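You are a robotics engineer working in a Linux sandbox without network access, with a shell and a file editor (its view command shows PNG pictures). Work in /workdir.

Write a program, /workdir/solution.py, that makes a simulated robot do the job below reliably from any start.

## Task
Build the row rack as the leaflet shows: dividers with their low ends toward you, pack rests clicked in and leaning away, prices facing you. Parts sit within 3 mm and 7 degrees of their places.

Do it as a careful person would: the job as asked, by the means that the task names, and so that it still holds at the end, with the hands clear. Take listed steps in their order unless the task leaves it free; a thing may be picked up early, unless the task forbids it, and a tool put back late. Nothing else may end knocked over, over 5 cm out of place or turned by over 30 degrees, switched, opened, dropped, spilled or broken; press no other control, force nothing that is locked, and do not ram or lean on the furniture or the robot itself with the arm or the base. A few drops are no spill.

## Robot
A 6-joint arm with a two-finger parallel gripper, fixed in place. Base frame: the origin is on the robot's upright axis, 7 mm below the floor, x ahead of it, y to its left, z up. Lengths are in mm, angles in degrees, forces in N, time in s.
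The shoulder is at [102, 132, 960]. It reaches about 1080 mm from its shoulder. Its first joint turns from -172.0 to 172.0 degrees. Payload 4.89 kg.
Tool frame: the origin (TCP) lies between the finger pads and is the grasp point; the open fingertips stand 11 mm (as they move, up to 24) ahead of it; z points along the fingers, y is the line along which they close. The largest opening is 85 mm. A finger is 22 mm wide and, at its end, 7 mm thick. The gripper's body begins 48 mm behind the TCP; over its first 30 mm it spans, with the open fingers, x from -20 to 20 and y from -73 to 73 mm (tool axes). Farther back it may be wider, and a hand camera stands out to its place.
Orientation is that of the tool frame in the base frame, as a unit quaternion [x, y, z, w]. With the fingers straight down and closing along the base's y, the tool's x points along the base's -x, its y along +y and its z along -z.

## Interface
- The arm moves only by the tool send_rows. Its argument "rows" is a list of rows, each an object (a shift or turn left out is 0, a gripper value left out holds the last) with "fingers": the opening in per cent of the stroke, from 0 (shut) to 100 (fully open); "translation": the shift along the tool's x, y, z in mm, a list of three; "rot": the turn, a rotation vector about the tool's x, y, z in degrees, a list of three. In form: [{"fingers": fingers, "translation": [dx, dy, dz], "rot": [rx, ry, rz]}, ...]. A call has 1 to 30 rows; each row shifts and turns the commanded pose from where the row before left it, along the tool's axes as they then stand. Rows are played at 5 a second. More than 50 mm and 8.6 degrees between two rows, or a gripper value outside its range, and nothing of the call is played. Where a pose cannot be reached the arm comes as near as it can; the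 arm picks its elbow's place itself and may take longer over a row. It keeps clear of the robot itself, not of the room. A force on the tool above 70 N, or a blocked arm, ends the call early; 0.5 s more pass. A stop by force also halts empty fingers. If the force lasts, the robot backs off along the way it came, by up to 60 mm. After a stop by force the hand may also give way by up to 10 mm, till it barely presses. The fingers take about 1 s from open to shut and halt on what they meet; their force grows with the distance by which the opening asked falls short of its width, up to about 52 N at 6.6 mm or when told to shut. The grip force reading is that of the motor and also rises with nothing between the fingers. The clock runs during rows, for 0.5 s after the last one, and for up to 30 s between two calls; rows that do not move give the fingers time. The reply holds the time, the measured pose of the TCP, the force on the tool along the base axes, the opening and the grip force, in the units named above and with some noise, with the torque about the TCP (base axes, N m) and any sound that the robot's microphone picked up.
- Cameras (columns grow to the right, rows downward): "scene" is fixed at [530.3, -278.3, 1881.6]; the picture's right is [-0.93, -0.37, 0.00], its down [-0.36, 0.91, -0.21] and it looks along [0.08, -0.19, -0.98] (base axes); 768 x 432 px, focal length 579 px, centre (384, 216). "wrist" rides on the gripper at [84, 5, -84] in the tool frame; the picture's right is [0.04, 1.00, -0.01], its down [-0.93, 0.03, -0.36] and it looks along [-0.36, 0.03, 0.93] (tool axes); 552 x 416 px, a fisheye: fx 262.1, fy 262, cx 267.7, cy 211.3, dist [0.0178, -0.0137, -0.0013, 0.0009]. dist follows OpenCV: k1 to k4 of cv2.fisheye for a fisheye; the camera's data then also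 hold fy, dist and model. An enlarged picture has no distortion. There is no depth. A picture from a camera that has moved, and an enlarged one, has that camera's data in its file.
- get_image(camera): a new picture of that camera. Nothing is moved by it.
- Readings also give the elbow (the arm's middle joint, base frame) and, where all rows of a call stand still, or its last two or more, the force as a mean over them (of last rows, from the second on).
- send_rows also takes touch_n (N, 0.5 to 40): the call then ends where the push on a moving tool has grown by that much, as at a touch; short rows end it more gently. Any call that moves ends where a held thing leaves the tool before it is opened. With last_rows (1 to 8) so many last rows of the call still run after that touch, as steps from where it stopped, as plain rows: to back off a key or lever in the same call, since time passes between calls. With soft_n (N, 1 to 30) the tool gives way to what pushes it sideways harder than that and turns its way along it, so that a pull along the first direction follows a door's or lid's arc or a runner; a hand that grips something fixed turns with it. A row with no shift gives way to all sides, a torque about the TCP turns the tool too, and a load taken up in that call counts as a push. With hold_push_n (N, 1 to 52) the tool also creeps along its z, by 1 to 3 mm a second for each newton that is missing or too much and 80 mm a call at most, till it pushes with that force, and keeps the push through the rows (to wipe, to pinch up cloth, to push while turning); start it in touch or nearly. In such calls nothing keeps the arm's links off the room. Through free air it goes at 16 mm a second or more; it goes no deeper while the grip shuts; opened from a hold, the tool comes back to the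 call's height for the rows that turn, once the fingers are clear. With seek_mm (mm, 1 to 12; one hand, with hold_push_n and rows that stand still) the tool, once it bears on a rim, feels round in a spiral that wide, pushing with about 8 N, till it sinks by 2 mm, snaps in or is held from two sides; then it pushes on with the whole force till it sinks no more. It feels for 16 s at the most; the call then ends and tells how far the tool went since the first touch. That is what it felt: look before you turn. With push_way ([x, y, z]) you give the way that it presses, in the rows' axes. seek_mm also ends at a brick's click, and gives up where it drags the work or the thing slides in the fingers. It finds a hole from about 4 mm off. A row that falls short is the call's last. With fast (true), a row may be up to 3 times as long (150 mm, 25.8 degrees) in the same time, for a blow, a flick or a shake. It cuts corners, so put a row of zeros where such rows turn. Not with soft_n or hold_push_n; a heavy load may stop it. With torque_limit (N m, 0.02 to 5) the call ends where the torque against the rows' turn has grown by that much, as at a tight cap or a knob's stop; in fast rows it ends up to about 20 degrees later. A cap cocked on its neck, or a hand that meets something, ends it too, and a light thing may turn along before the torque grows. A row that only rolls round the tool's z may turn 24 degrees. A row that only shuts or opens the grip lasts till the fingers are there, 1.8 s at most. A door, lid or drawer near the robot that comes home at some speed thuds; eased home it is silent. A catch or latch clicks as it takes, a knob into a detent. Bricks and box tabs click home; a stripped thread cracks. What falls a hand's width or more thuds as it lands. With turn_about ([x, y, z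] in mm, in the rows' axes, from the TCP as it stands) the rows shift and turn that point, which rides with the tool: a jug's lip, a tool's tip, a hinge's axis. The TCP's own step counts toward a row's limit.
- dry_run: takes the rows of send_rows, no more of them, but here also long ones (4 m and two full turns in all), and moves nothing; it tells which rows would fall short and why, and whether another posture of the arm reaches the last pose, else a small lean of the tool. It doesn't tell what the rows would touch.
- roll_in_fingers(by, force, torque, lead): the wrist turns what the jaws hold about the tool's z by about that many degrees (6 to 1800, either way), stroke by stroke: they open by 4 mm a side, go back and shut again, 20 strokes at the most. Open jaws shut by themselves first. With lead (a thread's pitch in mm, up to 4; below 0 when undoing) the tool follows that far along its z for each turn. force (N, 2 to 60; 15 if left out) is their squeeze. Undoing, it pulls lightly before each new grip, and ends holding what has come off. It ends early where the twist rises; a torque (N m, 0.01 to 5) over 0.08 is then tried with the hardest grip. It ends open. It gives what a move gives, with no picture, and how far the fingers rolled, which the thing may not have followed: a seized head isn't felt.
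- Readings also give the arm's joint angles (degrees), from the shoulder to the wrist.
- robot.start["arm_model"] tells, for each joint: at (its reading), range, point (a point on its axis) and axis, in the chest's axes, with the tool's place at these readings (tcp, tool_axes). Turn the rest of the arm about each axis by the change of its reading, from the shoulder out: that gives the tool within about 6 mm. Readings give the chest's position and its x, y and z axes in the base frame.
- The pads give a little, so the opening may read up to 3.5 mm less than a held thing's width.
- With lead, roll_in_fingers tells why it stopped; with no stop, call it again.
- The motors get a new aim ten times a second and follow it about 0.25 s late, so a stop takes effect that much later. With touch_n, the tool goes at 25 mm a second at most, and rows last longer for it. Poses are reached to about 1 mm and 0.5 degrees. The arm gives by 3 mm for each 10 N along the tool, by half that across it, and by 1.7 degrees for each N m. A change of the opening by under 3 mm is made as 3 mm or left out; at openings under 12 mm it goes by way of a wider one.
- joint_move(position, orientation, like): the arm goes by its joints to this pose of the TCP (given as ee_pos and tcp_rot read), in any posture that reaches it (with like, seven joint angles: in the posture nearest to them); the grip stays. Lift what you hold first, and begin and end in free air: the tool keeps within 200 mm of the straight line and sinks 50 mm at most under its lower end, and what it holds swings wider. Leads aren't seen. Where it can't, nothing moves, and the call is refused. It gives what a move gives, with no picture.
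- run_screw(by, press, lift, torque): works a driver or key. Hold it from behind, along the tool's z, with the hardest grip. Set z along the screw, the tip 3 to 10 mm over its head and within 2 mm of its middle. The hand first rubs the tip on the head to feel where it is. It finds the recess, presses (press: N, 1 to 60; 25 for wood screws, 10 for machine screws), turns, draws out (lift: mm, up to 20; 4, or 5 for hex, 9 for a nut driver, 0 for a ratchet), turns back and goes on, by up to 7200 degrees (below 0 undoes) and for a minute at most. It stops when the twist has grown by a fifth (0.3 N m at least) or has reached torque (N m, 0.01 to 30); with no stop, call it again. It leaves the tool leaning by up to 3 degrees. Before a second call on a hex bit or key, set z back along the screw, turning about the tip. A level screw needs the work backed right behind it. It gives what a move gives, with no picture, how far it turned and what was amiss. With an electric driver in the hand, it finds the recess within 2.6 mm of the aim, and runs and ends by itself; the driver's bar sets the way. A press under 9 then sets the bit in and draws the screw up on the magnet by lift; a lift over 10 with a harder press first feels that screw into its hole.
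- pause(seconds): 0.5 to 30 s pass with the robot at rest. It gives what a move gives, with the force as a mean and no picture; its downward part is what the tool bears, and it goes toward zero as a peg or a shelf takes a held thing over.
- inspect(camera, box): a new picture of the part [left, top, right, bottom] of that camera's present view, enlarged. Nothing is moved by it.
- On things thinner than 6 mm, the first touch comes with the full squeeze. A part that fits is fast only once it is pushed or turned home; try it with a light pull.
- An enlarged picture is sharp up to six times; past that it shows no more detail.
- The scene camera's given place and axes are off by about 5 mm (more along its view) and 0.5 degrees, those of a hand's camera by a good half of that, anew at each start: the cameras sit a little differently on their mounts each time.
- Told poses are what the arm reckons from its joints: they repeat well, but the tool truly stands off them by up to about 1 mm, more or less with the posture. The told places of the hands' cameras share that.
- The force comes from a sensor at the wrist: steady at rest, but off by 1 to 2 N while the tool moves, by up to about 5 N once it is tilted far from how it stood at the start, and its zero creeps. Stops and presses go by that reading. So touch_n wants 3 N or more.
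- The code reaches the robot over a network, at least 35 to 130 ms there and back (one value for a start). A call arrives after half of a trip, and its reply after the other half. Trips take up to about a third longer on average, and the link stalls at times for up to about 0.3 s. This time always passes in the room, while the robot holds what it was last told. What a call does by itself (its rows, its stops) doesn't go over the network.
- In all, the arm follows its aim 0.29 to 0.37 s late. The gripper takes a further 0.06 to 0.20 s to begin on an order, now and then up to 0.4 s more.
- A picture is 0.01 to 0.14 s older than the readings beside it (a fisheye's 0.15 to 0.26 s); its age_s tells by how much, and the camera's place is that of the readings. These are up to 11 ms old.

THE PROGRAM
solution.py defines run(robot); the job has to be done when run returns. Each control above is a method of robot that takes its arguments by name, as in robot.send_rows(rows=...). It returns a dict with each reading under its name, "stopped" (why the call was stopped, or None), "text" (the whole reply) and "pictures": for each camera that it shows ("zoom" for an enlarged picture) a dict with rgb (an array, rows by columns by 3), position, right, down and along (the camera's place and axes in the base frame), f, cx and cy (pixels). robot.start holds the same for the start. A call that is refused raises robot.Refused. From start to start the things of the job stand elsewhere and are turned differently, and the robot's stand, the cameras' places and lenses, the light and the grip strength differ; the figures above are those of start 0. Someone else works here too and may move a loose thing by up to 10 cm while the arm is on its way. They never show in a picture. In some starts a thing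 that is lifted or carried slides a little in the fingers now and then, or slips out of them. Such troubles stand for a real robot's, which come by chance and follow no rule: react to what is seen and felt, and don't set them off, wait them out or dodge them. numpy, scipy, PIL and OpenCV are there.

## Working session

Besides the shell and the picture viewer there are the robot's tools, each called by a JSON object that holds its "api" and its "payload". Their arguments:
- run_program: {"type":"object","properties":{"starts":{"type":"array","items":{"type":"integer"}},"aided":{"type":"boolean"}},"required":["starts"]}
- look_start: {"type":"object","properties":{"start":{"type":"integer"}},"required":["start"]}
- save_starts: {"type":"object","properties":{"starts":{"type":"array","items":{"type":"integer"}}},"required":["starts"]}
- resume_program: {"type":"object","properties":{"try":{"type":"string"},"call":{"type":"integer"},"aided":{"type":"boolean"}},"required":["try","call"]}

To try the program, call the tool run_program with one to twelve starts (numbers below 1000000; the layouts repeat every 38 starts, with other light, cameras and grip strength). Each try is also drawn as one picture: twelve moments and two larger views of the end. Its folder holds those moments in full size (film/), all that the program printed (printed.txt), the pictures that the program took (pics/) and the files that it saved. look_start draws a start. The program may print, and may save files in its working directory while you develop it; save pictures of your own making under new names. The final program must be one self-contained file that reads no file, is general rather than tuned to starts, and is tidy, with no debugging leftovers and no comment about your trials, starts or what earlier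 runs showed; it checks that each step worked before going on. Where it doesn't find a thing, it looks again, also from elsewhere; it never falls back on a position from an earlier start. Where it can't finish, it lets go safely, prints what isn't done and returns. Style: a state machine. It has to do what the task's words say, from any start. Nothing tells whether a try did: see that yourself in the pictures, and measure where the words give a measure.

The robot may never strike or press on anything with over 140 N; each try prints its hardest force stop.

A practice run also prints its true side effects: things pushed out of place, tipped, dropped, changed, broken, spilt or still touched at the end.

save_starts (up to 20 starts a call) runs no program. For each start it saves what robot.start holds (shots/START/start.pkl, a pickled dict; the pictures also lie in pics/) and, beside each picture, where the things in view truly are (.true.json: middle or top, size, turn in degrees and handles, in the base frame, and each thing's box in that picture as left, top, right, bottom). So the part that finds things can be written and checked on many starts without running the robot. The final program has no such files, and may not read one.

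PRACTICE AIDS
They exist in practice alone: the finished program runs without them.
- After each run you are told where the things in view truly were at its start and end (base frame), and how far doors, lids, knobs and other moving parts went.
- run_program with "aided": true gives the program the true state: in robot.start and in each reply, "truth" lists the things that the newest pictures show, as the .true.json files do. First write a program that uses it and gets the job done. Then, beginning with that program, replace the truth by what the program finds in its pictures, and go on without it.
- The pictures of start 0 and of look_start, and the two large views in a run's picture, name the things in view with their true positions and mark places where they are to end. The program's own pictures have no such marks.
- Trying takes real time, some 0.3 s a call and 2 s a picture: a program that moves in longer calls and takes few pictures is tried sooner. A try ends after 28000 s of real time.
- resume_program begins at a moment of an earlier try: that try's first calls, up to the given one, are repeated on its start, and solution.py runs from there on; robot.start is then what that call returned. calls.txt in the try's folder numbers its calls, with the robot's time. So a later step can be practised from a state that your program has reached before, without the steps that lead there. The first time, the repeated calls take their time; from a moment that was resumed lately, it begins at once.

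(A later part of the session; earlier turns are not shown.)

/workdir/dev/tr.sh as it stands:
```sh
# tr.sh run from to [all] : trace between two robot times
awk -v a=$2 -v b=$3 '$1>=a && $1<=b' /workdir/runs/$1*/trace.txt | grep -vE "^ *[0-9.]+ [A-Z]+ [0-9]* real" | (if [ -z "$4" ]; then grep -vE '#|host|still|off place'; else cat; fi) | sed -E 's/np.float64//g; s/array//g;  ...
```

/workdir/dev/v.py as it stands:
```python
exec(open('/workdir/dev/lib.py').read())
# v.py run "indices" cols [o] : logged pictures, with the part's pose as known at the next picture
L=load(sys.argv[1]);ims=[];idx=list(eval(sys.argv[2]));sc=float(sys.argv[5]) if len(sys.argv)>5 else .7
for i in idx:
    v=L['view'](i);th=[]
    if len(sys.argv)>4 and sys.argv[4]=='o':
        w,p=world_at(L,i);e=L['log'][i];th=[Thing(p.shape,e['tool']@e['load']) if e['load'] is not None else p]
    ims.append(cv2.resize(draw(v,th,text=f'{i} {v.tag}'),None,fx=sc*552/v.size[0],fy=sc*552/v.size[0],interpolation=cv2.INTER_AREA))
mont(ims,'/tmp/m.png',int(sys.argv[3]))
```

```bash
cd /workdir && ls && ls runs 2>/dev/null | tail -15; wc -l src/*.py; sh dev/tr.sh 042_start152001 0 2500 | cut -c1-170
```

```text
dev
lay.py
mont.py
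ortho_all.py
pics
runs
shots
solution.py
src
start0
041_start114022
041_start114028
041_start114031
042_start152001
042_start152002
042_start152004
042_start152005
042_start152009
042_start152011
042_start152018
042_start152019
042_start152021
042_start152030
042_start152031
042_start152034
   233 src/10_geom.py
   196 src/20_arm.py
   292 src/30_vision.py
   167 src/40_kit.py
   230 src/50_world.py
   123 src/60_survey.py
   194 src/65_find.py
    52 src/66_clutter.py
    87 src/67_track.py
   145 src/70_plan.py
   153 src/80_handle.py
   123 src/85_room.py
   259 src/90_job.py
  2254 total
 140.3 hues [-153.7 40.2 109.32]
 140.3 match 0.89 [2, 4, 6, 8] [-259.3 -64. -13.4 -2.4 -3. 88.3] 
 140.3 match 0.91 [2, 4, 6, 8] [-214.4 -63.7 -13.3 0.1 0.2 -89.9] 
 140.3 match 0.90 [2, 4, 6, 8] [214.7 -63.2 -13.8 -0. 0.1 -90.1] 
 140.3 match 0.93 [2, 4, 6, 8] [263.3 -62.9 -14. -0.2 0.3 -90.3] 
 140.3 match 0.92 [2, 4, 6, 8] [ 122. -146.4 -14.6 0.2 0.3 0. ] 
 140.3 match 0.87 [2, 4, 6, 8] [-121. -172.2 -15.7 0.5 -0.4 14.9] 
 140.3 match 0.92 [2, 4, 6, 8] [ 0.3 -147. -14.5 -0.5 0.2 -0. ] 
 140.3 match 0.74 [2, 4, 6, 8] [ 256.2 -235.5 -6.2 44.4 116.3 96.9] 
 140.3 match 0.74 [2, 4, 6, 8] [-258.3 148.6 -6.1 85. -81.3 -57.1] 
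 140.3 match 0.74 [2, 4, 6, 8] [ 286.9 92.5 5.1 39.2 -130.4 -77.2] 
 140.3 match 0.40 [2, 4, 6, 8] [385.6 57.1 -9.5 67.3 -68.1 78.1] 
 140.3 match 0.25 [2, 4, 6, 8] [183.8 11.6 15.4 101. -5.7 1.7] 
 140.3 match 0.37 [2, 4, 6, 8] [ 465.9 37.9 8.1 -19.9 -120.1 98.9] 
 140.3 match 0.74 [2, 4, 6, 8] [ 286.9 92.5 5.1 39.2 -130.4 -77.2] 
 140.3 match 0.74 [2, 4, 6, 8] [-258.3 148.6 -6. 85. -81.4 -57.1] 
 140.3 match 0.74 [2, 4, 6, 8] [ 256.2 -235.5 -6.2 44.4 116.3 96.9] 
 181.9 match 0.90 [59, 60, 61] [ 286.4 92.7 7. 39.2 -130.8 -76.3] 
 181.9 plan 2 grip 19 w 34 cost 1 tilt 10 -> stop [ 89. -246. -6.] tilt 0 5.9s
 196.6 took [ 1.2 0. 0.2 0. -0.1 0. ]
 201.8 !! PUT: the part slipped out of the fingers
 210.8 match 0.89 [63, 64, 65] [ 82.5 -250.6 -4.8 86.4 -79.4 -55.8] 
 210.8 plan 10 grip 35 w 34 cost 18 tilt 64 -> stop [ 239. -156. -15.] tilt 45 1.1s
 226.4 took [ 0.2 0. -0.3 0. -0. 0. ]
 235.0 load 0.85 68 in tool [-1. -0.4 1.9 0. -1.2 -0.1]
 270.6 lower True [ 0.1 1.1 1.5 -1.8 -0. -0.2]
 288.0 match 0.90 [69, 70, 71] [ 239.4 -157.4 -14.5 0.2 -0.3 179.7] 
 288.0 plan 0 grip 644 w 34 cost 0 tilt 0 -> home [ 0. 19. -10.] tilt 0 0.5s
 303.7 took [0. 0. 0.6 0. 0. 0. ]
 312.3 load 0.88 74 in tool [-1.2 -0.2 -1.2 0.1 -2.5 -0. ]
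 318.0 lower True [-0. 0. 1.8 -0.3 -0.1 -0.2]
 325.3 click True
 337.6 match 0.92 [75, 76, 77] [-0.1 17.6 -9.8 -0.2 0.3 0.4] 
 351.2 match 0.91 [78, 79, 80] [-258.1 146.8 -5.3 85.7 -80.4 -57.1] 
 351.2 plan 1 grip 272 w 34 cost 8 tilt 8 -> stop [ 89. -246. -6.] tilt 8 1.9s
 363.0 took [-0.3 0. -0.1 0. 0. 0. ]
 369.9 load 0.82 82 in tool [-0.1 0.1 0.4 0. 0.8 0. ]
 374.4 lower True [-0.1 1. 0. -0.1 -0.1 -0. ]
 386.2 match 0.87 [83, 84, 85] [ 88.2 -245.5 -5. 83.6 -83.7 -58.7] 
 386.2 plan 10 grip 35 w 34 cost 18 tilt 65 -> stop [ 239. -156. -15.] tilt 45 0.9s
 404.6 took [ 0.4 0. 0.1 0. -0.3 0. ]
 413.3 load 0.85 88 in tool [-0.9 -0.2 2. -0. -2.3 -0. ]
 421.4 lower True [ 0.2 1.2 1.1 -0.1 -0. 0.4]
 434.4 match 0.93 [89, 90, 91] [ 238.7 -157.2 -15.1 0.3 1.1 179.9] 
 434.4 plan 0 grip 644 w 34 cost 0 tilt 1 -> home [103. 19. -10.] tilt 0 0.4s
 451.1 took [ 0.6 0. 0.6 0. -0. 0. ]
 459.2 load 0.91 94 in tool [-0. 0. 0.4 -0. 1.2 0. ]
 464.9 lower True [ 0.2 0.2 1.2 0. -0. -0. ]
 472.3 click True
 484.7 match 0.91 [95, 96, 97] [103.1 18. -9.5 -0. 0.2 0.5] 
 495.6 match 0.87 [98, 99, 100] [ 256. -237. -5.5 46.1 117. 97.2] 
 495.6 plan 14 grip 107 w 34 cost 25 tilt 57 -> stop [ 239. -156. -15.] tilt 45 1.1s
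 511.4 took [-0.6 0. 0. 0. 0. 0. ]
 517.9 load 0.85 103 in tool [-1. -0. 1.2 0. -2.9 -0. ]
 539.8 lower True [-0.5 0.8 1.1 -0.4 -0.1 0.4]
 554.2 match 0.89 [104, 105, 106] [ 239.1 -157.3 -14.5 0.3 0. 179.3] 
 554.2 plan 0 grip 644 w 34 cost 0 tilt 0 -> home [-103. 19. -10.] tilt 0 0.6s
 571.0 took [-0.7 0. 0.7 0. -0.3 0. ]
 580.3 load 0.89 109 in tool [-0.9 0.3 -0.8 -0.1 -1.4 0. ]
 586.1 lower True [ 0.3 -0.1 1.5 -0. -0.2 0.1]
 596.6 click True
 609.9 match 0.95 [110, 111, 112] [-103.5 17. -9.7 0. 0.3 1. ] 
 621.1 match 0.97 [113, 114, 115] [-262.7 -65.6 -13.8 -0.1 -0.4 89.9] 
 621.1 plan 0 grip 14 w 4 cost 0 tilt 0 -> home [-155. 3. -10.] tilt 0 0.8s
 639.6 took [ 0.4 0. -0.3 0. -0. 0. ]
 649.2 lower True [ 0.6 -0.1 0.1 -0. -0.1 0.3]
 662.1 match 0.95 [118, 119, 120] [-155.4 0.9 -9.9 0.2 -0. 90.2] 
 675.6 match 0.96 [121, 122, 123] [-214.5 -65.6 -13.9 0. 0. -90. ] 
 675.6 plan 0 grip 15 w 4 cost 0 tilt 0 -> home [-52. 3. -10.] tilt 0 2.8s
 691.2 took [-0.4 0. 0.5 0. 0.1 0. ]
 711.1 lower True [ 1.4 -0.2 2.9 -0.1 -0.5 0. ]
 725.4 match 0.85 [126, 127, 128] [-51.5 2. -9.6 -0.3 0. 89.7] 
 740.1 match 0.94 [129, 130, 131] [214.9 -64.8 -13.5 0.5 -0.3 -89.6] 
 740.1 plan 0 grip 15 w 4 cost 0 tilt 1 -> home [155. 3. -10.] tilt 0 0.8s
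 756.9 took [0.2 0. 0.3 0. 0.2 0. ]
 771.1 lower True [ 0. -0.3 0.5 -0.1 0. 0.1]
 785.4 match 0.91 [134, 135, 136] [154.9 2.2 -9.7 -0.1 -0.1 90. ] 
 795.7 match 0.95 [137, 138, 139] [263.3 -65. -13.8 -0.1 -0.2 -90.1] 
 795.7 plan 0 grip 15 w 4 cost 0 tilt 0 -> home [ 52. 3. -10.] tilt 0 1.0s
 809.4 took [ 0.4 0. -0.1 0. 0.1 0. ]
 824.4 lower True [-0.1 0. -0.1 -0.2 -0. -0.3]
 839.1 match 0.89 [142, 143, 144] [51.8 2.3 -9.8 -0.2 -0.2 89.7] 
 850.2 match 0.96 [145, 146, 147] [ 122. -148.2 -14.4 -0.3 0.1 -0. ] 
 850.2 price True
 850.2 plan 0 grip 12 w 4 cost 0 tilt 0 -> home [-103. -53. -10.] tilt 0 1.8s
 861.2 took [-0.6 0. 0.6 0. -0.1 0. ]
 875.2 lower True [-0.2 -0.2 -0.6 -0.2 -0.1 -0. ]
 890.0 match 0.92 [150, 151, 152] [-103.4 -54.8 -10.4 0.4 0. -0.1] 
 890.0 price True
 901.1 match 0.97 [153, 154, 155] [-122. -173.7 -17.2 0.2 0.1 15.1] 
 901.1 price True
 901.1 plan 0 grip 12 w 4 cost 0 tilt 0 -> home [ 0. -53. -10.] tilt 0 0.7s
 918.2 took [-0.2 0. 1. 0. 0.1 0. ]
 920.0 !! PUT: the part slipped out of the fingers
 927.2 match 0.49 [157, 158, 159] [-121.6 -175.1 -14.6 -4.3 2.3 16.6] 
 951.8 match 0.76 [160, 163, 166] [-217.4 -71. -2.5 -66.4 -67.4 74.6] 
 951.8 match 0.82 [160, 163, 166] [-260.2 -66.3 -1.1 72.8 62.1 74.2] 
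 951.8 match 0.78 [160, 163, 166] [-214.6 -81.7 3.9 70.9 -71.1 -68. ] 
 951.8 match 0.83 [160, 163, 166] [-214.6 -58.8 -0.4 71.1 -71. -72.3] 
 951.8 match 0.82 [160, 163, 166] [-259.4 -72.7 -1.4 65.6 70.5 70.2] 
 951.8 match 0.83 [160, 163, 166] [-215.9 -62.6 -1.3 -63.7 -70.6 67.1] 
 951.8 match 0.76 [160, 163, 166] [-260.6 -71.1 0.2 -73.8 71.3 -70.1] 
 951.8 match 0.68 [160, 163, 166] [-216. -88.3 -2. -69.8 -70.6 67. ] 
 951.8 match 0.51 [160, 163, 166] [ -97.7 -187. -49.5 49.3 -15.7 5.6] 
 951.8 match 0.77 [160, 163, 166] [398.8 -3.9 -32.5 64.1 31.6 16.8] 
 951.8 match 0.61 [160, 163, 166] [ 433.6 98.7 7.1 -10.1 92.4 -145.7] 
 989.4 match 0.68 [169, 170, 171] [-216.8 -53.2 -2. -66.8 -66.4 71.1] 
 998.2 match 0.73 [172, 173, 174] [-216. -52.8 0.9 71.4 -73.5 -66.9] 
 998.2 price False
 998.2 plan 0 grip 468 w 45 cost 79 tilt 0 -> stop [215. -41. 30.] tilt 90 6.7s
1013.1 !! TAKE: the fence is no longer where it was
1022.1 match 0.59 [176, 177, 178] [-215.3 -65.3 1. 69. -71.7 -62.3] 
1047.5 match 0.74 [179, 182, 185] [-216.4 -70.4 1.8 73.5 -73.4 -66.6] 
1047.5 match 0.79 [179, 182, 185] [-261.1 -73.7 -2.5 -65.6 65.5 -72. ] 
1047.5 match 0.74 [179, 182, 185] [-216.4 -70.4 1.8 -73.4 -73.5 66.4] 
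1047.5 match 0.79 [179, 182, 185] [-261.1 -73.7 -2.5 65.4 65.4 71.2] 
1047.5 match 0.84 [179, 182, 185] [-260.8 -52.6 -2.4 66.1 66.4 70.6] 
1047.5 match 0.83 [179, 182, 185] [-215.9 -52.9 0.8 71.8 -72.7 -67.2] 
1047.5 match 0.83 [179, 182, 185] [-215.9 -52.9 0.8 -72.8 -71.8 67.4] 
1047.5 match 0.84 [179, 182, 185] [-260.8 -52.5 -2.4 -66.6 66.2 -71.6] 
1047.5 match 0.82 [179, 182, 185] [-109.5 -221. -22.4 18.4 -103.8 -134.6] 
1047.5 match 0.40 [179, 182, 185] [-497.3 91. -27. 102.5 -102.6 -39.7] 
1047.5 match 0.49 [179, 182, 185] [-400.4 26.8 -49.4 55.5 1.2 -0.5] 
1084.2 match 0.68 [188, 189, 190] [-260.7 -52.9 -2.6 65.8 66.4 70.9] 
1084.2 price False
1084.2 drag (2, ([-238.1, -52.9, 26.7]), ([-238.1, -47.9, 27.4]), (-0.0)) 10.0s
1116.8 match 0.54 [191, 192, 193] [-261.7 -52.2 1.5 72.7 73.8 66.3] 
1142.0 match 0.76 [194, 197, 200] [-216.5 -73.1 -2.2 69.4 -69.5 -69.1] 
1142.0 match 0.77 [194, 197, 200] [-216.5 -73.1 -2.1 -69.5 -69.4 69.2] 
1142.0 match 0.79 [194, 197, 200] [-261.5 -73.1 -2.3 -69.1 69.2 -69.5] 
1142.0 match 0.77 [194, 197, 200] [-261.5 -73.1 -2.3 69.1 69.1 69.3] 
1142.0 match 0.75 [194, 197, 200] [-261. -51.7 -2.4 -66. 65.4 -72.7] 
1142.0 match 0.75 [194, 197, 200] [-216.2 -52.2 1.5 72. -73.4 -66.8] 
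1142.0 match 0.75 [194, 197, 200] [-261.3 -52. -2.5 64.3 65. 71.7] 
1142.0 match 0.75 [194, 197, 200] [-216.5 -52.2 2.2 -74.1 -73.2 66.6] 
1142.0 match 0.00 [194, 197, 200] [-106.5 -187.8 -45.1 -94. -31.7 -149.7] 
1142.0 match 0.73 [194, 197, 200] [-169.9 151.7 -48.1 38.4 -30.5 -11.1] 
1142.0 match 0.57 [194, 197, 200] [-367.8 100.2 -17.5 -57.4 -67. 147.3] 
1181.4 match 0.67 [203, 204, 205] [-260.4 -78.4 -1.3 -67.2 69.1 -69.9] 
1190.9 match 0.15 [206, 207, 208] [-217.2 -60.1 -3.6 -77.7 -69.3 78.3] 
1200.8 match 0.74 [209, 210, 211] [-261. -79.7 -2.2 69.3 68.3 69.8] 
1200.8 price False
1200.8 drag (2, ([-238.4, -79.8, 24.8]), ([-243.4, -79.8, 27.4]), (-0.0)) 11.0s
1232.6 match 0.64 [212, 213, 214] [-260.8 -79. -2.2 69. 67.6 70.2] 
1258.5 match 0.71 [215, 218, 221] [-261.4 -49.1 -0.2 73.6 66.7 74.3] 
1258.5 match 0.71 [215, 218, 221] [-261.4 -49.1 -0.3 -65. 71.7 -64.2] 
1258.5 match 0.75 [215, 218, 221] [-216.2 -50.3 -1.5 -72.3 -66.8 72.7] 
1258.5 match 0.73 [215, 218, 221] [-216.2 -50.3 -1.5 65.6 -71.1 -66.3] 
1258.5 match 0.84 [215, 218, 221] [-216.3 -53.6 0.9 72.1 -72.2 -67.5] 
1258.5 match 0.75 [215, 218, 221] [-216. -69.2 0.2 -71.7 -71.8 67.6] 
1258.5 match 0.90 [215, 218, 221] [-261.1 -52.2 -2.1 66.1 67. 70.1] 
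1258.5 match 0.85 [215, 218, 221] [-261.1 -73.1 -2.3 -67.1 66.1 -71.8] 
1258.5 match 0.84 [215, 218, 221] [-109.7 -220.8 -22.2 17.3 -106.1 -133.1] 
1258.5 match 0.55 [215, 218, 221] [ 220.4 -108. 24.9 129.7 78.8 -45.1] 
1258.5 match 0.55 [215, 218, 221] [ -99. -218. -24.7 164.5 19.7 6. ] 
1295.4 match 0.73 [224, 225, 226] [-261.5 -52.1 -2.1 66.4 67. 69.3] 
1295.4 price False
1295.4 plan 0 grip 468 w 45 cost 79 tilt 0 -> stop [215. -41. 30.] tilt 90 4.1s
1304.2 !! TAKE: the fence is no longer where it was
1313.5 match 0.65 [228, 229, 230] [-260.7 -52.1 -2.5 62.5 63.1 72.9] 
1337.2 match 0.72 [231, 234, 237] [-216.5 -73.2 2.1 -73.8 -73.7 66.2] 
1337.2 match 0.72 [231, 234, 237] [-216.5 -73.1 2.1 73.8 -73.8 -66.3] 
1337.2 match 0.70 [231, 234, 237] [-261.3 -69.3 2.1 -73.6 73.7 -66.4] 
1337.2 match 0.70 [231, 234, 237] [-261.3 -69.4 2.1 73.7 73.6 66.3] 
1337.2 match 0.77 [231, 234, 237] [-261.6 -52. 1.2 -73.6 72.2 -67.3] 
1337.2 match 0.76 [231, 234, 237] [-216.8 -51.8 -2.6 65.3 -66.1 -70.8] 
1337.2 match 0.76 [231, 234, 237] [-216.8 -51.8 -2.6 -66.3 -65.5 72.1] 
1337.2 match 0.77 [231, 234, 237] [-261.6 -52. 1.2 72.1 73.4 66.6] 
1337.2 match 0.15 [231, 234, 237] [-108.4 -174.7 -4.3 143.6 16.2 -30.1] 
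1337.2 match 0.39 [231, 234, 237] [-495.9 38.3 -25.1 -111.5 -108.7 25.7] 
1337.2 match 0.52 [231, 234, 237] [-447.9 259.4 2.1 -75.3 -110.1 87. ] 
1372.7 match 0.64 [240, 241, 242] [-260.9 -52.1 -2.2 67.5 69.1 69.7] 
1382.0 match 0.55 [243, 244, 245] [-260.4 -49.9 2.1 -63.6 71.7 -64. ] 
1392.8 match 0.64 [246, 247, 248] [-215.9 -52. -1.5 73.3 -67.8 -74.8] 
1403.3 match 0.25 [249, 250, 251] [-215.7 -51.9 -5.2 -63.4 -63.7 72.1] 
1403.3 price False
1403.3 drag (6, ([-238.4, -52. , 30.1]), ([-263.4, -52. , 27.4]), (-0.0)) 11.2s
1436.3 match 0.51 [252, 253, 254] [-277.8 -52. -2.3 68.9 69.2 69.4] 
1462.7 match 0.74 [255, 258, 261] [-261.2 -73.6 -2.7 -65.6 65.9 -71.9] 
1462.7 match 0.74 [255, 258, 261] [-261.2 -73.6 -2.7 65.7 65.5 71.2] 
1462.7 match 0.68 [255, 258, 261] [-216.5 -70.1 1.3 73.1 -73.2 -66.8] 
1462.7 match 0.74 [255, 258, 261] [-216.8 -73.9 -2.7 -65.3 -65.1 72.2] 
1462.7 match 0.68 [255, 258, 261] [-217.3 -50.5 -2.4 64.7 -66.4 -67.7] 
1462.7 match 0.68 [255, 258, 261] [-217.2 -50.6 -2.5 -67.7 -65.5 74.7] 
1462.7 match 0.75 [255, 258, 261] [-261.2 -51.8 -2.8 -66.2 65.7 -72. ] 
1462.7 match 0.75 [255, 258, 261] [-261.2 -51.8 -2.8 65.5 66. 70.8] 
1462.7 match 0.00 [255, 258, 261] [ -97. -213.6 -18.2 144.1 13.7 -49.9] 
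1462.7 match 0.51 [255, 258, 261] [-366.2 -20.5 2.1 -149.5 1.3 1.9] 
1462.7 match 0.63 [255, 258, 261] [-141.5 103. 10.4 19.4 139.7 38.9] 
1502.0 match 0.66 [264, 265, 266] [-260.5 -52. -1.8 -69.4 67.7 -69.8] 
1511.4 match 0.27 [267, 268, 269] [-262.1 -51.9 -2.5 69. 69.1 69.3] 
1521.7 match 0.76 [270, 271, 272] [-216.2 -79.8 -1.7 -69.6 -69.9 68.6] 
1521.7 price False
1521.7 plan 7 grip 482 w 45 cost 80 tilt 48 -> stop [ 99. -147. 30.] tilt 42 4.3s
1532.2 !! TAKE: the fence is no longer where it was
1541.8 match 0.59 [274, 275, 276] [-216.6 -69.5 3.5 74.8 -74.6 -65.7] 
1568.1 match 0.89 [277, 280, 283] [-261. -52.3 -2.3 65.7 66.7 70.3] 
1568.1 match 0.80 [277, 280, 283] [-216.2 -50.9 0.4 69.5 -73.8 -65.1] 
1568.1 match 0.81 [277, 280, 283] [-216.2 -51.1 0.9 -75.6 -71.3 68.9] 
1568.1 match 0.89 [277, 280, 283] [-261. -52.3 -2.2 -67. 66.1 -71.9] 
1568.1 match 0.78 [277, 280, 283] [-216.2 -71.8 1.2 -74.2 -72.2 67.8] 
1568.1 match 0.72 [277, 280, 283] [-216.1 -70.2 -0.4 66.8 -72. -65.5] 
1568.1 match 0.81 [277, 280, 283] [-261. -73.1 -2.2 -67. 65.7 -72.3] 
1568.1 match 0.81 [277, 280, 283] [-261. -73.1 -2.2 65.3 66.6 70.1] 
1568.1 match 0.82 [277, 280, 283] [-109.6 -220.9 -21.8 -76.7 -12.2 9.9] 
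1568.1 match 0.65 [277, 280, 283] [422.3 81.7 19.3 60.2 39.1 27.8] 
1568.1 match 0.56 [277, 280, 283] [-392.3 79.9 -12.1 -120.5 26.3 -42.2] 
1605.0 match 0.74 [286, 287, 288] [-261.6 -51.8 -1.8 -69.8 69.9 -69.4] 
1605.0 price False
1605.0 plan 10 grip 480 w 45 cost 80 tilt 48 -> stop [ 99. -147. 30.] tilt 42 4.0s
1614.9 !! TAKE: the fence is no longer where it was
1623.0 match 0.72 [290, 291, 292] [-260.9 -51.8 -2.2 69.5 69.6 69.1] 
1623.0 price False
1623.0 drag None 10.2s
1623.0 !! PLAN: there is no way to take the fence home
1642.9 match 0.28 [293, 294, 295] [-261.6 -51.9 -2.5 69.4 69.3 69.4] 
1664.3 match 0.71 [296, 299, 302] [-216.7 -69.7 -2.5 64.8 -64.7 -72. ] 
1664.3 match 0.71 [296, 299, 302] [-216.7 -69.7 -2.5 -64.7 -64.9 72.1] 
1664.3 match 0.75 [296, 299, 302] [-261.3 -73.6 -2.6 -64.7 64.8 -72.1] 
1664.3 match 0.75 [296, 299, 302] [-261.2 -73.4 -2.5 65. 65. 71.6] 
1664.3 match 0.75 [296, 299, 302] [-216.9 -51.9 -2.6 64.8 -65.5 -71. ] 
1664.3 match 0.78 [296, 299, 302] [-216. -52. 0.8 -73. -71.7 67.6] 
1664.3 match 0.73 [296, 299, 302] [-260.7 -50.9 -3. 64.8 65.8 69.5] 
1664.3 match 0.75 [296, 299, 302] [-261.9 -52.1 1.4 -73.9 71.9 -67. ] 
1664.3 match 0.00 [296, 299, 302] [ -70.3 -216.3 -32.7 128.9 1.6 -91.9] 
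1664.3 match 0.44 [296, 299, 302] [-498.6 111. -23. -12.1 53.4 -93.9] 
1664.3 match 0.71 [296, 299, 302] [-143.1 157.9 -57.7 37.7 -3. -1.3] 
1703.1 match 0.56 [305, 306, 307] [-215.5 -51.8 3.8 -74.5 -74.2 67.5] 
1712.3 match 0.55 [308, 309, 310] [-261.6 -51.7 -0.1 -71.5 71.6 -68.3] 
1723.0 match 0.63 [311, 312, 313] [-216. -51.8 -1.8 71.2 -66.2 -74.2] 
1733.3 match 0.71 [314, 315, 316] [-260.6 -78.5 0. -69.1 72.6 -68. ] 
1733.3 price False
1733.3 plan 6 grip 485 w 45 cost 80 tilt 40 -> stop [ 144. -147. 30.] tilt 50 4.3s
1753.3 !! TAKE: the fingers did not close on the part
1762.1 match 0.69 [318, 319, 320] [-261.8 -78.5 -0. 71.9 71.5 67.9] 
1762.1 price False
1762.1 plan 4 grip 472 w 45 cost 80 tilt 16 -> stop [215. -41. 30.] tilt 74 4.1s
1785.9 !! TAKE: the fingers did not close on the part
1795.1 match 0.60 [322, 323, 324] [-260.8 -79.1 -2.3 63.3 63.2 73.1] 
1818.6 match 0.88 [325, 328, 331] [-215.9 -52.5 0.5 -72.7 -71.1 68.2] 
1818.6 match 0.88 [325, 328, 331] [-215.9 -52.6 0.6 -72.8 -71.1 68.1] 
1818.6 match 0.88 [325, 328, 331] [-215.9 -52.5 0.5 70.8 -72.4 -67.1] 
1818.6 match 0.87 [325, 328, 331] [-215.9 -52.6 0.6 70.8 -72.6 -67.1] 
1818.6 match 0.81 [325, 328, 331] [-216. -73.9 0.9 -72.7 -72.2 67.4] 
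1818.6 match 0.88 [325, 328, 331] [-260.8 -52.4 -2.4 65.7 66.7 70.2] 
1818.6 match 0.89 [325, 328, 331] [-260.8 -52.3 -2.4 -67.1 66. -71.9] 
1818.6 match 0.81 [325, 328, 331] [-216. -74. 0.9 72.1 -72.6 -67.1] 
1818.6 match 0.81 [325, 328, 331] [-121.1 -178.3 -12.7 101.8 9.9 13.3] 
1818.6 match 0.66 [325, 328, 331] [ 237.9 -110.9 25.2 -140.3 -10.4 25.3] 
1818.6 match 0.62 [325, 328, 331] [-337.4 95.7 -17.6 15.4 -133.7 -85. ] 
1855.5 match 0.72 [334, 335, 336] [-261.6 -52.3 -2. -67.7 67. -72.1] 
1855.5 price False
1855.5 plan 23 grip 485 w 45 cost 80 tilt 40 -> stop [ 144. -147. 30.] tilt 50 4.1s
1881.8 !! TAKE: the fingers did not close on the part
1891.0 match 0.69 [338, 339, 340] [-261.1 -76.4 -2.5 65.4 64.9 71.8] 
1891.0 price False
1891.0 drag (5, ([-238.6, -76.5, 27.5]), ([-223.6, -81.5, 27.4]), (-0.0)) 10.5s
1924.6 match 0.71 [341, 342, 343] [-260.6 -79.1 -2. 69.3 67.5 70.3] 
1924.6 price False
1924.6 plan 9 grip 493 w 45 cost 80 tilt 8 -> stop [263. -86. 30.] tilt 82 3.9s
1943.2 !! TAKE: the fingers did not close on the part
1951.4 match 0.61 [345, 346, 347] [-258.7 -79.2 -0.2 70.5 69. 70.7] 
1976.1 match 0.88 [348, 351, 354] [-261. -52. -2.6 65.2 66.5 70.3] 
1976.1 match 0.88 [348, 351, 354] [-261. -52. -2.6 -66.9 65.6 -72.3] 
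1976.1 match 0.88 [348, 351, 354] [-216.1 -52.3 0.8 -73.2 -71.5 67.9] 
1976.1 match 0.88 [348, 351, 354] [-216.1 -52.3 0.8 71.3 -72.9 -66.8] 
1976.1 match 0.81 [348, 351, 354] [-216.2 -73.1 1. -73.4 -72.2 67.5] 
1976.1 match 0.85 [348, 351, 354] [-261. -73.6 -2.4 65.7 66.3 70.7] 
1976.1 match 0.81 [348, 351, 354] [-216.2 -73.4 1.1 72.2 -73.3 -66.4] 
1976.1 match 0.85 [348, 351, 354] [-261. -73.6 -2.4 -66.5 65.9 -71.8] 
1976.1 match 0.83 [348, 351, 354] [-109.7 -220.8 -22. 17.5 -106.5 -132.8] 
1976.1 match 0.57 [348, 351, 354] [ 189.4 -134. -8.7 -9.1 33.4 87.9] 
1976.1 match 0.61 [348, 351, 354] [433.1 54.6 28.2 65. 41.6 27.3] 
2013.0 match 0.68 [357, 358, 359] [-261.6 -52.2 -1.9 -67.8 67. -72.1] 
2013.0 price False
2013.0 plan 31 grip 493 w 45 cost 80 tilt 8 -> stop [263. -86. 30.] tilt 82 3.9s
2038.4 !! TAKE: the fingers did not close on the part
2046.6 match 0.57 [361, 362, 363] [-261.9 -52. -0.4 71.2 71.3 68. ] 
2071.0 match 0.72 [364, 367, 370] [-216.7 -73.5 -2.5 65.1 -65.6 -71.1] 
2071.0 match 0.72 [364, 367, 370] [-216.7 -73.5 -2.5 -65.8 -65.2 72.3] 
2071.0 match 0.72 [364, 367, 370] [-261.5 -73.4 1.7 -73.7 72.9 -66.9] 
2071.0 match 0.72 [364, 367, 370] [-261.5 -73.3 1.6 72.7 73.5 66.4] 
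2071.0 match 0.75 [364, 367, 370] [-216. -51.8 0.8 -73.2 -71.8 67.6] 
2071.0 match 0.66 [364, 367, 370] [-212.7 -52. -2.1 66.2 -67.2 -70.5] 
2071.0 match 0.77 [364, 367, 370] [-261.6 -52.3 1.5 72.4 73.5 66.6] 
2071.0 match 0.75 [364, 367, 370] [-260.6 -51.3 -2.8 -66.3 65.7 -73. ] 
2071.0 match 0.18 [364, 367, 370] [-111.4 -172.2 11.8 145.3 17.1 -30.6] 
2071.0 match 0.46 [364, 367, 370] [-187.3 91.1 -2.5 -116.4 0.8 -1.9] 
2071.0 match 0.30 [364, 367, 370] [-152. -235.1 -9.9 -68.4 -96.1 -57. ] 
2105.6 match 0.49 [373, 374, 375] [-260.8 -71.7 -0.6 60.5 71.8 65.6] 
2114.9 match 0.56 [376, 377, 378] [-212.6 -69.2 1.5 -73.7 -73.6 66.2] 
2125.8 match 0.63 [379, 380, 381] [-261.1 -65.5 -2.3 -68.6 68.8 -69.7] 
2135.7 match 0.74 [382, 383, 384] [-260.3 -79.3 -0.6 72. 68.2 69.9] 
2135.7 price False
2135.7 plan 25 grip 468 w 45 cost 79 tilt 0 -> stop [215. -41. 30.] tilt 90 3.9s
2158.7 !! TAKE: the fingers did not close on the part
2168.3 match 0.62 [386, 387, 388] [-260.7 -78.9 -2.7 63.4 62.9 73. ] 
2191.6 match 0.88 [389, 392, 395] [-261.1 -51.9 -2.6 65.3 66.6 70.2] 
2191.6 match 0.88 [389, 392, 395] [-216.2 -52.4 0.8 -73.2 -71.5 67.9] 
2191.6 match 0.88 [389, 392, 395] [-216.2 -52.4 0.8 71.3 -73. -66.8] 
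2191.6 match 0.87 [389, 392, 395] [-261.1 -51.8 -2.7 -67. 65.4 -72.5] 
2191.6 match 0.89 [389, 392, 395] [-216.1 -52.3 0.7 71.2 -72.7 -67. ] 
2191.6 match 0.88 [389, 392, 395] [-216.1 -52.4 0.7 -72.8 -71.3 67.9] 
2191.6 match 0.83 [389, 392, 395] [-216.2 -73.9 1.1 72. -72.6 -67.1] 
2191.6 match 0.62 [389, 392, 395] [-220.1 -73.4 -0.1 -72. -71. 68.4] 
2191.6 match 0.84 [389, 392, 395] [-121.1 -178.2 -12.9 101.9 10. 13.4] 
2191.6 match 0.62 [389, 392, 395] [201.1 -80.9 29.6 132.4 -91.6 -28.6] 
2191.6 match 0.62 [389, 392, 395] [445.5 62.3 24.6 66.3 36.1 24.8] 
2228.6 match 0.72 [398, 399, 400] [-216.3 -52.8 0.4 69.9 -73.1 -67.8] 
2228.6 price False
2228.6 plan 34 grip 491 w 45 cost 80 tilt 16 -> stop [263. -86. 30.] tilt 74 3.8s
2237.1 !! TAKE: the fence is no longer where it was
2244.7 match 0.55 [402, 403, 404] [-216.1 -53.5 0.2 71.5 -72.1 -67.7] 
2268.1 match 0.73 [405, 408, 411] [-216.2 -70.2 1.5 73.1 -73.4 -66.7] 
2268.1 match 0.73 [405, 408, 411] [-216.2 -70.2 1.5 -73.4 -73.1 66.6] 
2268.1 match 0.73 [405, 408, 411] [-261.3 -74.2 -2.7 -64.8 64.9 -72. ] 
2268.1 match 0.74 [405, 408, 411] [-261.3 -74.3 -2.7 64.9 64.8 72. ] 
2268.1 match 0.76 [405, 408, 411] [-261.8 -52. 1. -73.7 71.8 -67.3] 
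2268.1 match 0.76 [405, 408, 411] [-261.8 -52. 1. 71.7 73.6 66.7] 
2268.1 match 0.75 [405, 408, 411] [-216.9 -51.7 -2.7 65.3 -66. -70.7] 
2268.1 match 0.76 [405, 408, 411] [-216.1 -52.3 1.2 -73.4 -72.2 67. ] 
2268.1 match 0.03 [405, 408, 411] [ -94. -171.5 -9. 138.8 5.2 -83.1] 
2268.1 match 0.41 [405, 408, 411] [-471.6 87.4 1.2 -98.5 -71.6 -2.4] 
2268.1 match 0.00 [405, 408, 411] [-111. -232.2 -55.6 -84.5 -36. -153. ] 
2301.4 match 0.54 [414, 415, 416] [-216. -70.8 3.1 -73.8 -73.8 64.5] 
2310.6 match 0.60 [417, 418, 419] [-260.4 -76.6 -1.2 66.8 71.2 69.1] 
2321.7 match 0.65 [420, 421, 422] [-261.1 -67.4 -2.2 -68.7 68.7 -69.7] 
2331.9 match 0.64 [423, 424, 425] [-212.3 -51.7 1.5 68. -68.1 -70.1] 
2331.9 price False
2331.9 drag (6, ([-238.4, -67.4, 24.8]), ([-213.4, -67.4, 27.4]), (-0.0)) 12.4s
2369.3 match 0.94 [426, 427, 428] [ 0.1 -147.9 -14.5 -0. 0. -0.1] 
2369.3 price True
2369.3 plan 0 grip 12 w 4 cost 0 tilt 0 -> home [103. -53. -10.] tilt 0 0.9s
2385.6 took [0.3 0. 0.7 0. 0.1 0. ]
2399.8 lower True [-0. 0.3 -0.7 -0. -0. 0.1]
2413.7 match 0.95 [431, 432, 433] [103.1 -53.8 -10.5 2.5 0.1 -0. ] 
2413.7 price True
2424.1 match 0.77 [434, 435, 436] [ 0. 18.1 -10.4 0.3 -0.2 -1.4] 
2424.1 match 0.86 [434, 435, 436] [102.8 17.6 -10.4 -0.1 0.9 2.2] 
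2424.1 match 0.88 [434, 435, 436] [-103.7 17.9 -10.5 0.1 0.3 0.4] 
2424.1 match 0.83 [434, 435, 436] [-155.7 1.9 -9. -0.1 -1.7 90. ] 
2424.1 match 0.80 [434, 435, 436] [-52.2 0.9 -10.2 -0.8 1.4 89.9] 
2424.1 match 0.90 [434, 435, 436] [156.4 1.8 -9.8 -1.3 -1. 89.2] 
2424.1 match 0.78 [434, 435, 436] [ 51.8 2. -10.1 -0.1 -0.2 89.9] 
2424.1 match 0.84 [434, 435, 436] [-104.9 -55.9 -12.2 -1.5 3.2 -0.1] 
2424.1 match 0.80 [434, 435, 436] [103.4 -54.5 -10.8 1.8 -0. -0.1] 
2424.1 !! Not fitted: fence
2442.5 peak MB 271 cpu 885.555262504
```

```bash
cd /workdir && python dev/v.py 042_start152001 "157,179,182,185,188,189" 3 && cat src/65_find.py
```

```text
# --------------------------------------------------------------------------- finding the leaflet and the parts

SEEN, SURE = 0.5, 0.68   # shares of its edges that show where a part may be, and where it surely is
BASELINE = 35.0          # between pictures that are compared for heights
COARSE, FINE = (5, 4, 3, 2, 1.5, 1), (2, 2, 1.5, 1)

Match = collections.namedtuple("Match", "score T views", defaults=(0.0, None, ()))
Relief = collections.namedtuple("Relief", "view points")


def scene_tiles(mover, eyes):
    """Sharp pictures of the whole table from the scene camera, with the arm out of the way."""
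    mover.park()
    return [eyes.zoom("scene", apply(mover.world.board.T, block(x, y, 540, 320, [TABLE_TOP])))
            for x in (-200, 340) for y in (-250, 70)]


def relief_round(mover, eyes, spot):
    """A wide wrist picture round a spot, with the points in space that two more from a little aside bring out."""
    here, triple = mover.arm.aim, [eyes.zoom("wrist", spot + disc(300, 100))]
    for aside in BASELINE * mover.world.board.T[:3, :2].T:
        goals = np.array([shift(*aside) @ here, shift(*-aside) @ here])
        mover.travel(goals[np.argsort(-mover.kinematics.solve(goals)[1])])
        triple.append(eyes.zoom("wrist", spot + disc(300, 100)))
    return Relief(triple[0], triangulate(mover.world, *triple))


def overviews(mover, eyes, yaw):
    """Reliefs that together show all of the table more than once."""
    world, reliefs = mover.world, []
    for row, y in enumerate((-300, -130, 40)):
        for x in range(-300, 501, 200)[::(-1) ** row]:
            spot = world.on_board(x, y, MAT_TOP)[:3, 3]
            with contextlib.suppress(Stuck):
                mover.look_at(spot, 330, like=from_above(world, spot, 330, yaw))
                reliefs.append(relief_round(mover, eyes, spot))
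    if len(reliefs) < 9:
        raise Stuck("too little of the table can be looked at")
    return reliefs


def place_leaflet(world, views):
    """Finds the leaflet: the stretch of paper that leans somewhere behind the board."""
    stand, along = world.on_board(*LEAFLET_FOOT) @ turn(X * LEAFLET_SLOPE), np.arange(-500, 500, 2)
    strip = apply(stand, grid(along, range(25, 45, 4), [0]))
    paper = np.cumsum(resemblance(views, paperiness, strip).reshape(len(along), -1).mean(axis=1) - 0.45)
    right = np.argmax(paper - np.minimum.accumulate(paper))
    left, right = along[np.argmin(paper[:right + 1])], along[right]
    size, T = (right - left) / LEAFLET_SIZE[0], stand @ shift((left + right) / 2)
    if not 0.75 < size < 1.3:
        raise Trouble("the leaflet is not to be seen")
    sheet, cameras = leaflet_shape(LEAFLET_SIZE[0], size, 2), [view.camera for view in views]
    x = fit(views, sheet, lambda v: (T @ twist(v) @ np.diag([*[1 + v[6]] * 3, 1]), cameras),
            (10, 10, 10, 0.3, 0.3, 0.3, 0.03), (20, 16, 12, 9, 6, 4, 3), white=True)
    world.leaflet = Thing(leaflet_shape(LEAFLET_SIZE[0], size * (1 + x[6])), T @ twist(x))


def read_leaflet(world, views):
    """The colours of the fences that the leaflet draws, from left to right."""
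    sheet, colours = world.leaflet, []
    to_paper = -34 * sheet.T[:3, 1]
    for spots in DRAWN_FENCES:
        patches = [apply(sheet.T, sheet.shape.scale * (grid(range(-11, 12), range(-8, 9), [0]) + at)) for at in spots]
        inks = [chroma(view.colours(patch)) - chroma(view.colours(patch + to_paper)).mean()
                for view in views for patch in patches if view.shows(np.vstack([patch, patch + to_paper])).all()]
        tones = [np.average(ink, weights=np.abs(ink) ** 2 + 1e-9) for ink in inks]
        colours.append(complex(np.median(np.real(tones or 0)), np.median(np.imag(tones or 0))))
    if min(map(abs, colours)) < 0.03 or min(abs(np.angle(a / b)) for a, b in itertools.combinations(colours, 2)) < 0.5:
        raise Trouble("the colours on the leaflet can't be told apart")
    return colours


def best_of(matches):
    return max(matches, key=lambda match: match.score, default=Match())


def collides(world, part, points):
    """Whether points of a part reach through the leaflet's drawings, or lie where another part already is."""
    distances = {other: other.shape.distance(apply(inverse(other.T), points)) for other in world.things(part)}
    taken = any(distance.clip(0).mean() < 4 for other, distance in distances.items() if other in world.parts)
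    return taken or np.any((distances[world.leaflet] < -6) & (points[:, 2] > world.board.T[2, 3] + 15))


def best_match(views, world, part, guesses):
    """How well the pictures bear out the best of some guesses at a part's pose, and that pose made exact."""
    shape, others = part.shape, world.things(part)
    inner = 0.8 * shape.points[::4] + 0.2 * shape.points.mean(axis=0)

    def match(T, reaches):
        near = clearest(views, apply(T, shape.middle), 7)
        T = refine(near, shape, T, (5, 5, 5, 8, 8, 8), reaches, others)
        if collides(world, part, apply(T, inner)):
            return Match(0.0, T, near)
        coloured = ramp(resemblance(near, part.likeness, apply(T, inner), others).mean(), 0, 0.35)
        if part.kind.name != "fence":   # in the shade, grey takes on the colour of what is near
            coloured = max(coloured, 0.88)
        shares = [view.shows(apply(T, part.kind.bulk[::3]) + Z, others).mean() for view in near]
        twice_in_sight = ramp(sorted([0, 0, *shares])[-2], 0.2, 0.5)
        return Match(support(near, shape, T, others) * coloured * twice_in_sight, T, near)

    best = best_of(match(T, reaches) for T in guesses for reaches in (COARSE, FINE))
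    for _ in range(2):
        if 0.3 < best.score < 0.88:   # the fit may have caught an edge next to the right one
            sights = [unit(apply(best.T, shape.middle) - view.eye) for view in best.views[:3]]
            steps = np.vstack([2.5 * best.T[:3, :3].T, 4 * np.array(sights)])
            best = best_of([best, *(match(shift(*step) @ best.T, FINE) for step in (*steps, *-steps))])
    return best


def standing_guesses(views, world, part, spots, yaws):
    """The likeliest upright poses of a plate round about some spots of the board."""
    poses = [world.on_board(0, 0, MAT_TOP + 1.5) @ turn(Z * yaw) for yaw in yaws]
    offsets = world.scale * spots @ world.board.T[:3, :3].T
    views = clearest(views, poses[0][:3, 3] + offsets.mean(axis=0), 10)
    return [T for _, T in search(views, part.shape, part.likeness, poses, offsets, 2, world.things(part), 4)]


def likely_spots(views, world, part, points, count):
    """The middles of those clusters of raised points that are coloured most like a part."""
    points = points[np.unique(np.round(points / 4), axis=0, return_index=True)[1]]
    weights, spots = 0.05 + resemblance(views, part.likeness, points, world.things(part)), []
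    near = KDTree(points).query_ball_point(points, part.shape.radius)
    while len(spots) < count and weights.any():
        cluster = max(near, key=lambda members: weights[members].sum())
        spots.append(np.average(points[cluster], axis=0, weights=weights[cluster]))
        weights[cluster] = 0
    return spots


def lying_guesses(views, world, part, spots, rises):
    """The likeliest poses of a part that lies about some spots, on the ground there or raised off it."""
    offsets = (world.ground(spots) + np.outer(rises, Z)[:, None]).reshape(-1, 3)
    lying = [turn(Z * yaw) @ T for yaw in range(0, 360, 8) for T in part.kind.lying]
    hits = [hit for some in np.array_split(offsets, len(offsets) // 12000 + 1)
            for hit in search(views, part.shape, part.likeness, lying, some, 3, world.things(part), 8)]
    return [T for _, T in sorted(hits, key=lambda hit: -hit[0])[:8]]


def bands(views, world, part, T):
    """The colours across the front of a fence at pose T, and which of them show, in each picture that faces it."""
    band = apply(T, world.scale * grid(range(-29, 30), [-PLATE / 2], range(20, 26))).reshape(59, -1, 3)
    facing = [view for view in views if unit(part.middle - view.eye) @ T[:3, 1] > 0.2]
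    return [(view.colours(band), view.shows(band, world.things(part))) for view in facing]


def label_evidence(fronts):
    """How much whiter than coloured a fence's front shows."""
    return sum(np.mean(shown * (1 - 2 * ramp(np.abs(chroma(rgb)), 0.17, 0.3))) for rgb, shown in fronts)


def figure_evidence(fronts):
    """How much more print a fence's label shows on its right than on its left."""
    total = 0.0
    for rgb, shown in fronts:
        strokes = np.abs(rgb[2:] - rgb[:-2])
        left, right = strokes[:17].mean(), strokes[-17:].mean()
        total += ramp(shown.mean(), 0.85, 1) * (right - left) / (right + left + 1)
    return total


def turn_by_price(views, world, part):
    """Settles which way round and up a fence is: the white label is on its front, the price on the label's right."""
    round_about, upended = half_turn(Z, part.shape.middle), half_turn(Y, part.shape.middle)
    front, back = (label_evidence(bands(views, world, part, T)) for T in (part.T, part.T @ round_about))
    if front - back + 0.5 * part.price_seen < 0:
        part.T = part.T @ round_about
    upright = figure_evidence(bands(views, world, part, part.T))
    if upright < -0.5:
        part.T = part.T @ upended
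    part.price_seen |= abs(upright) > 0.5


def take_stock(views, world, raised):
    """Looks for each part where such parts are laid out; those that aren't seen there keep no pose."""
    def adopt(part, guesses):
        match = best_match(views, world, part, guesses)
        part.T = match.T if match.score > SEEN else None

    rests, dividers, fences = (list(same) for _, same in itertools.groupby(world.parts, lambda part: part.kind))
    for part, at in zip(dividers, DIVIDER_HOLDERS):
        in_slot = [world.on_board(*at, HOLDER_FLOOR) @ turn(Z * yaw) @ turn(X * lean)
                   for yaw in (-90, 90) for lean in (-4, 0, 4)]
        spots = grid(range(-30, 31, 2), range(-24, 25, 2), [0]) + (*at, 0)
        adopt(part, in_slot + standing_guesses(views, world, part, spots, [*range(-111, -68, 3), *range(69, 112, 3)]))
    for part in fences:
        adopt(part, standing_guesses(views, world, part, grid(range(-170, 171, 2), range(-190, -100, 2), [0]),
                                     range(-24, 25, 3)))
    spots = likely_spots(views, world, rests[0], unexplained(world, raised), 6)
    found = [best_match(views, world, rests[0], lying_guesses(clearest(views, spot, 5), world, rests[0],
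                                                              spot + disc(30, 3), (-4, 0, 4, 9, 14))) for spot in spots]
    for part in rests:
        adopt(part, [match.T for match in found if match.score > SEEN])
```

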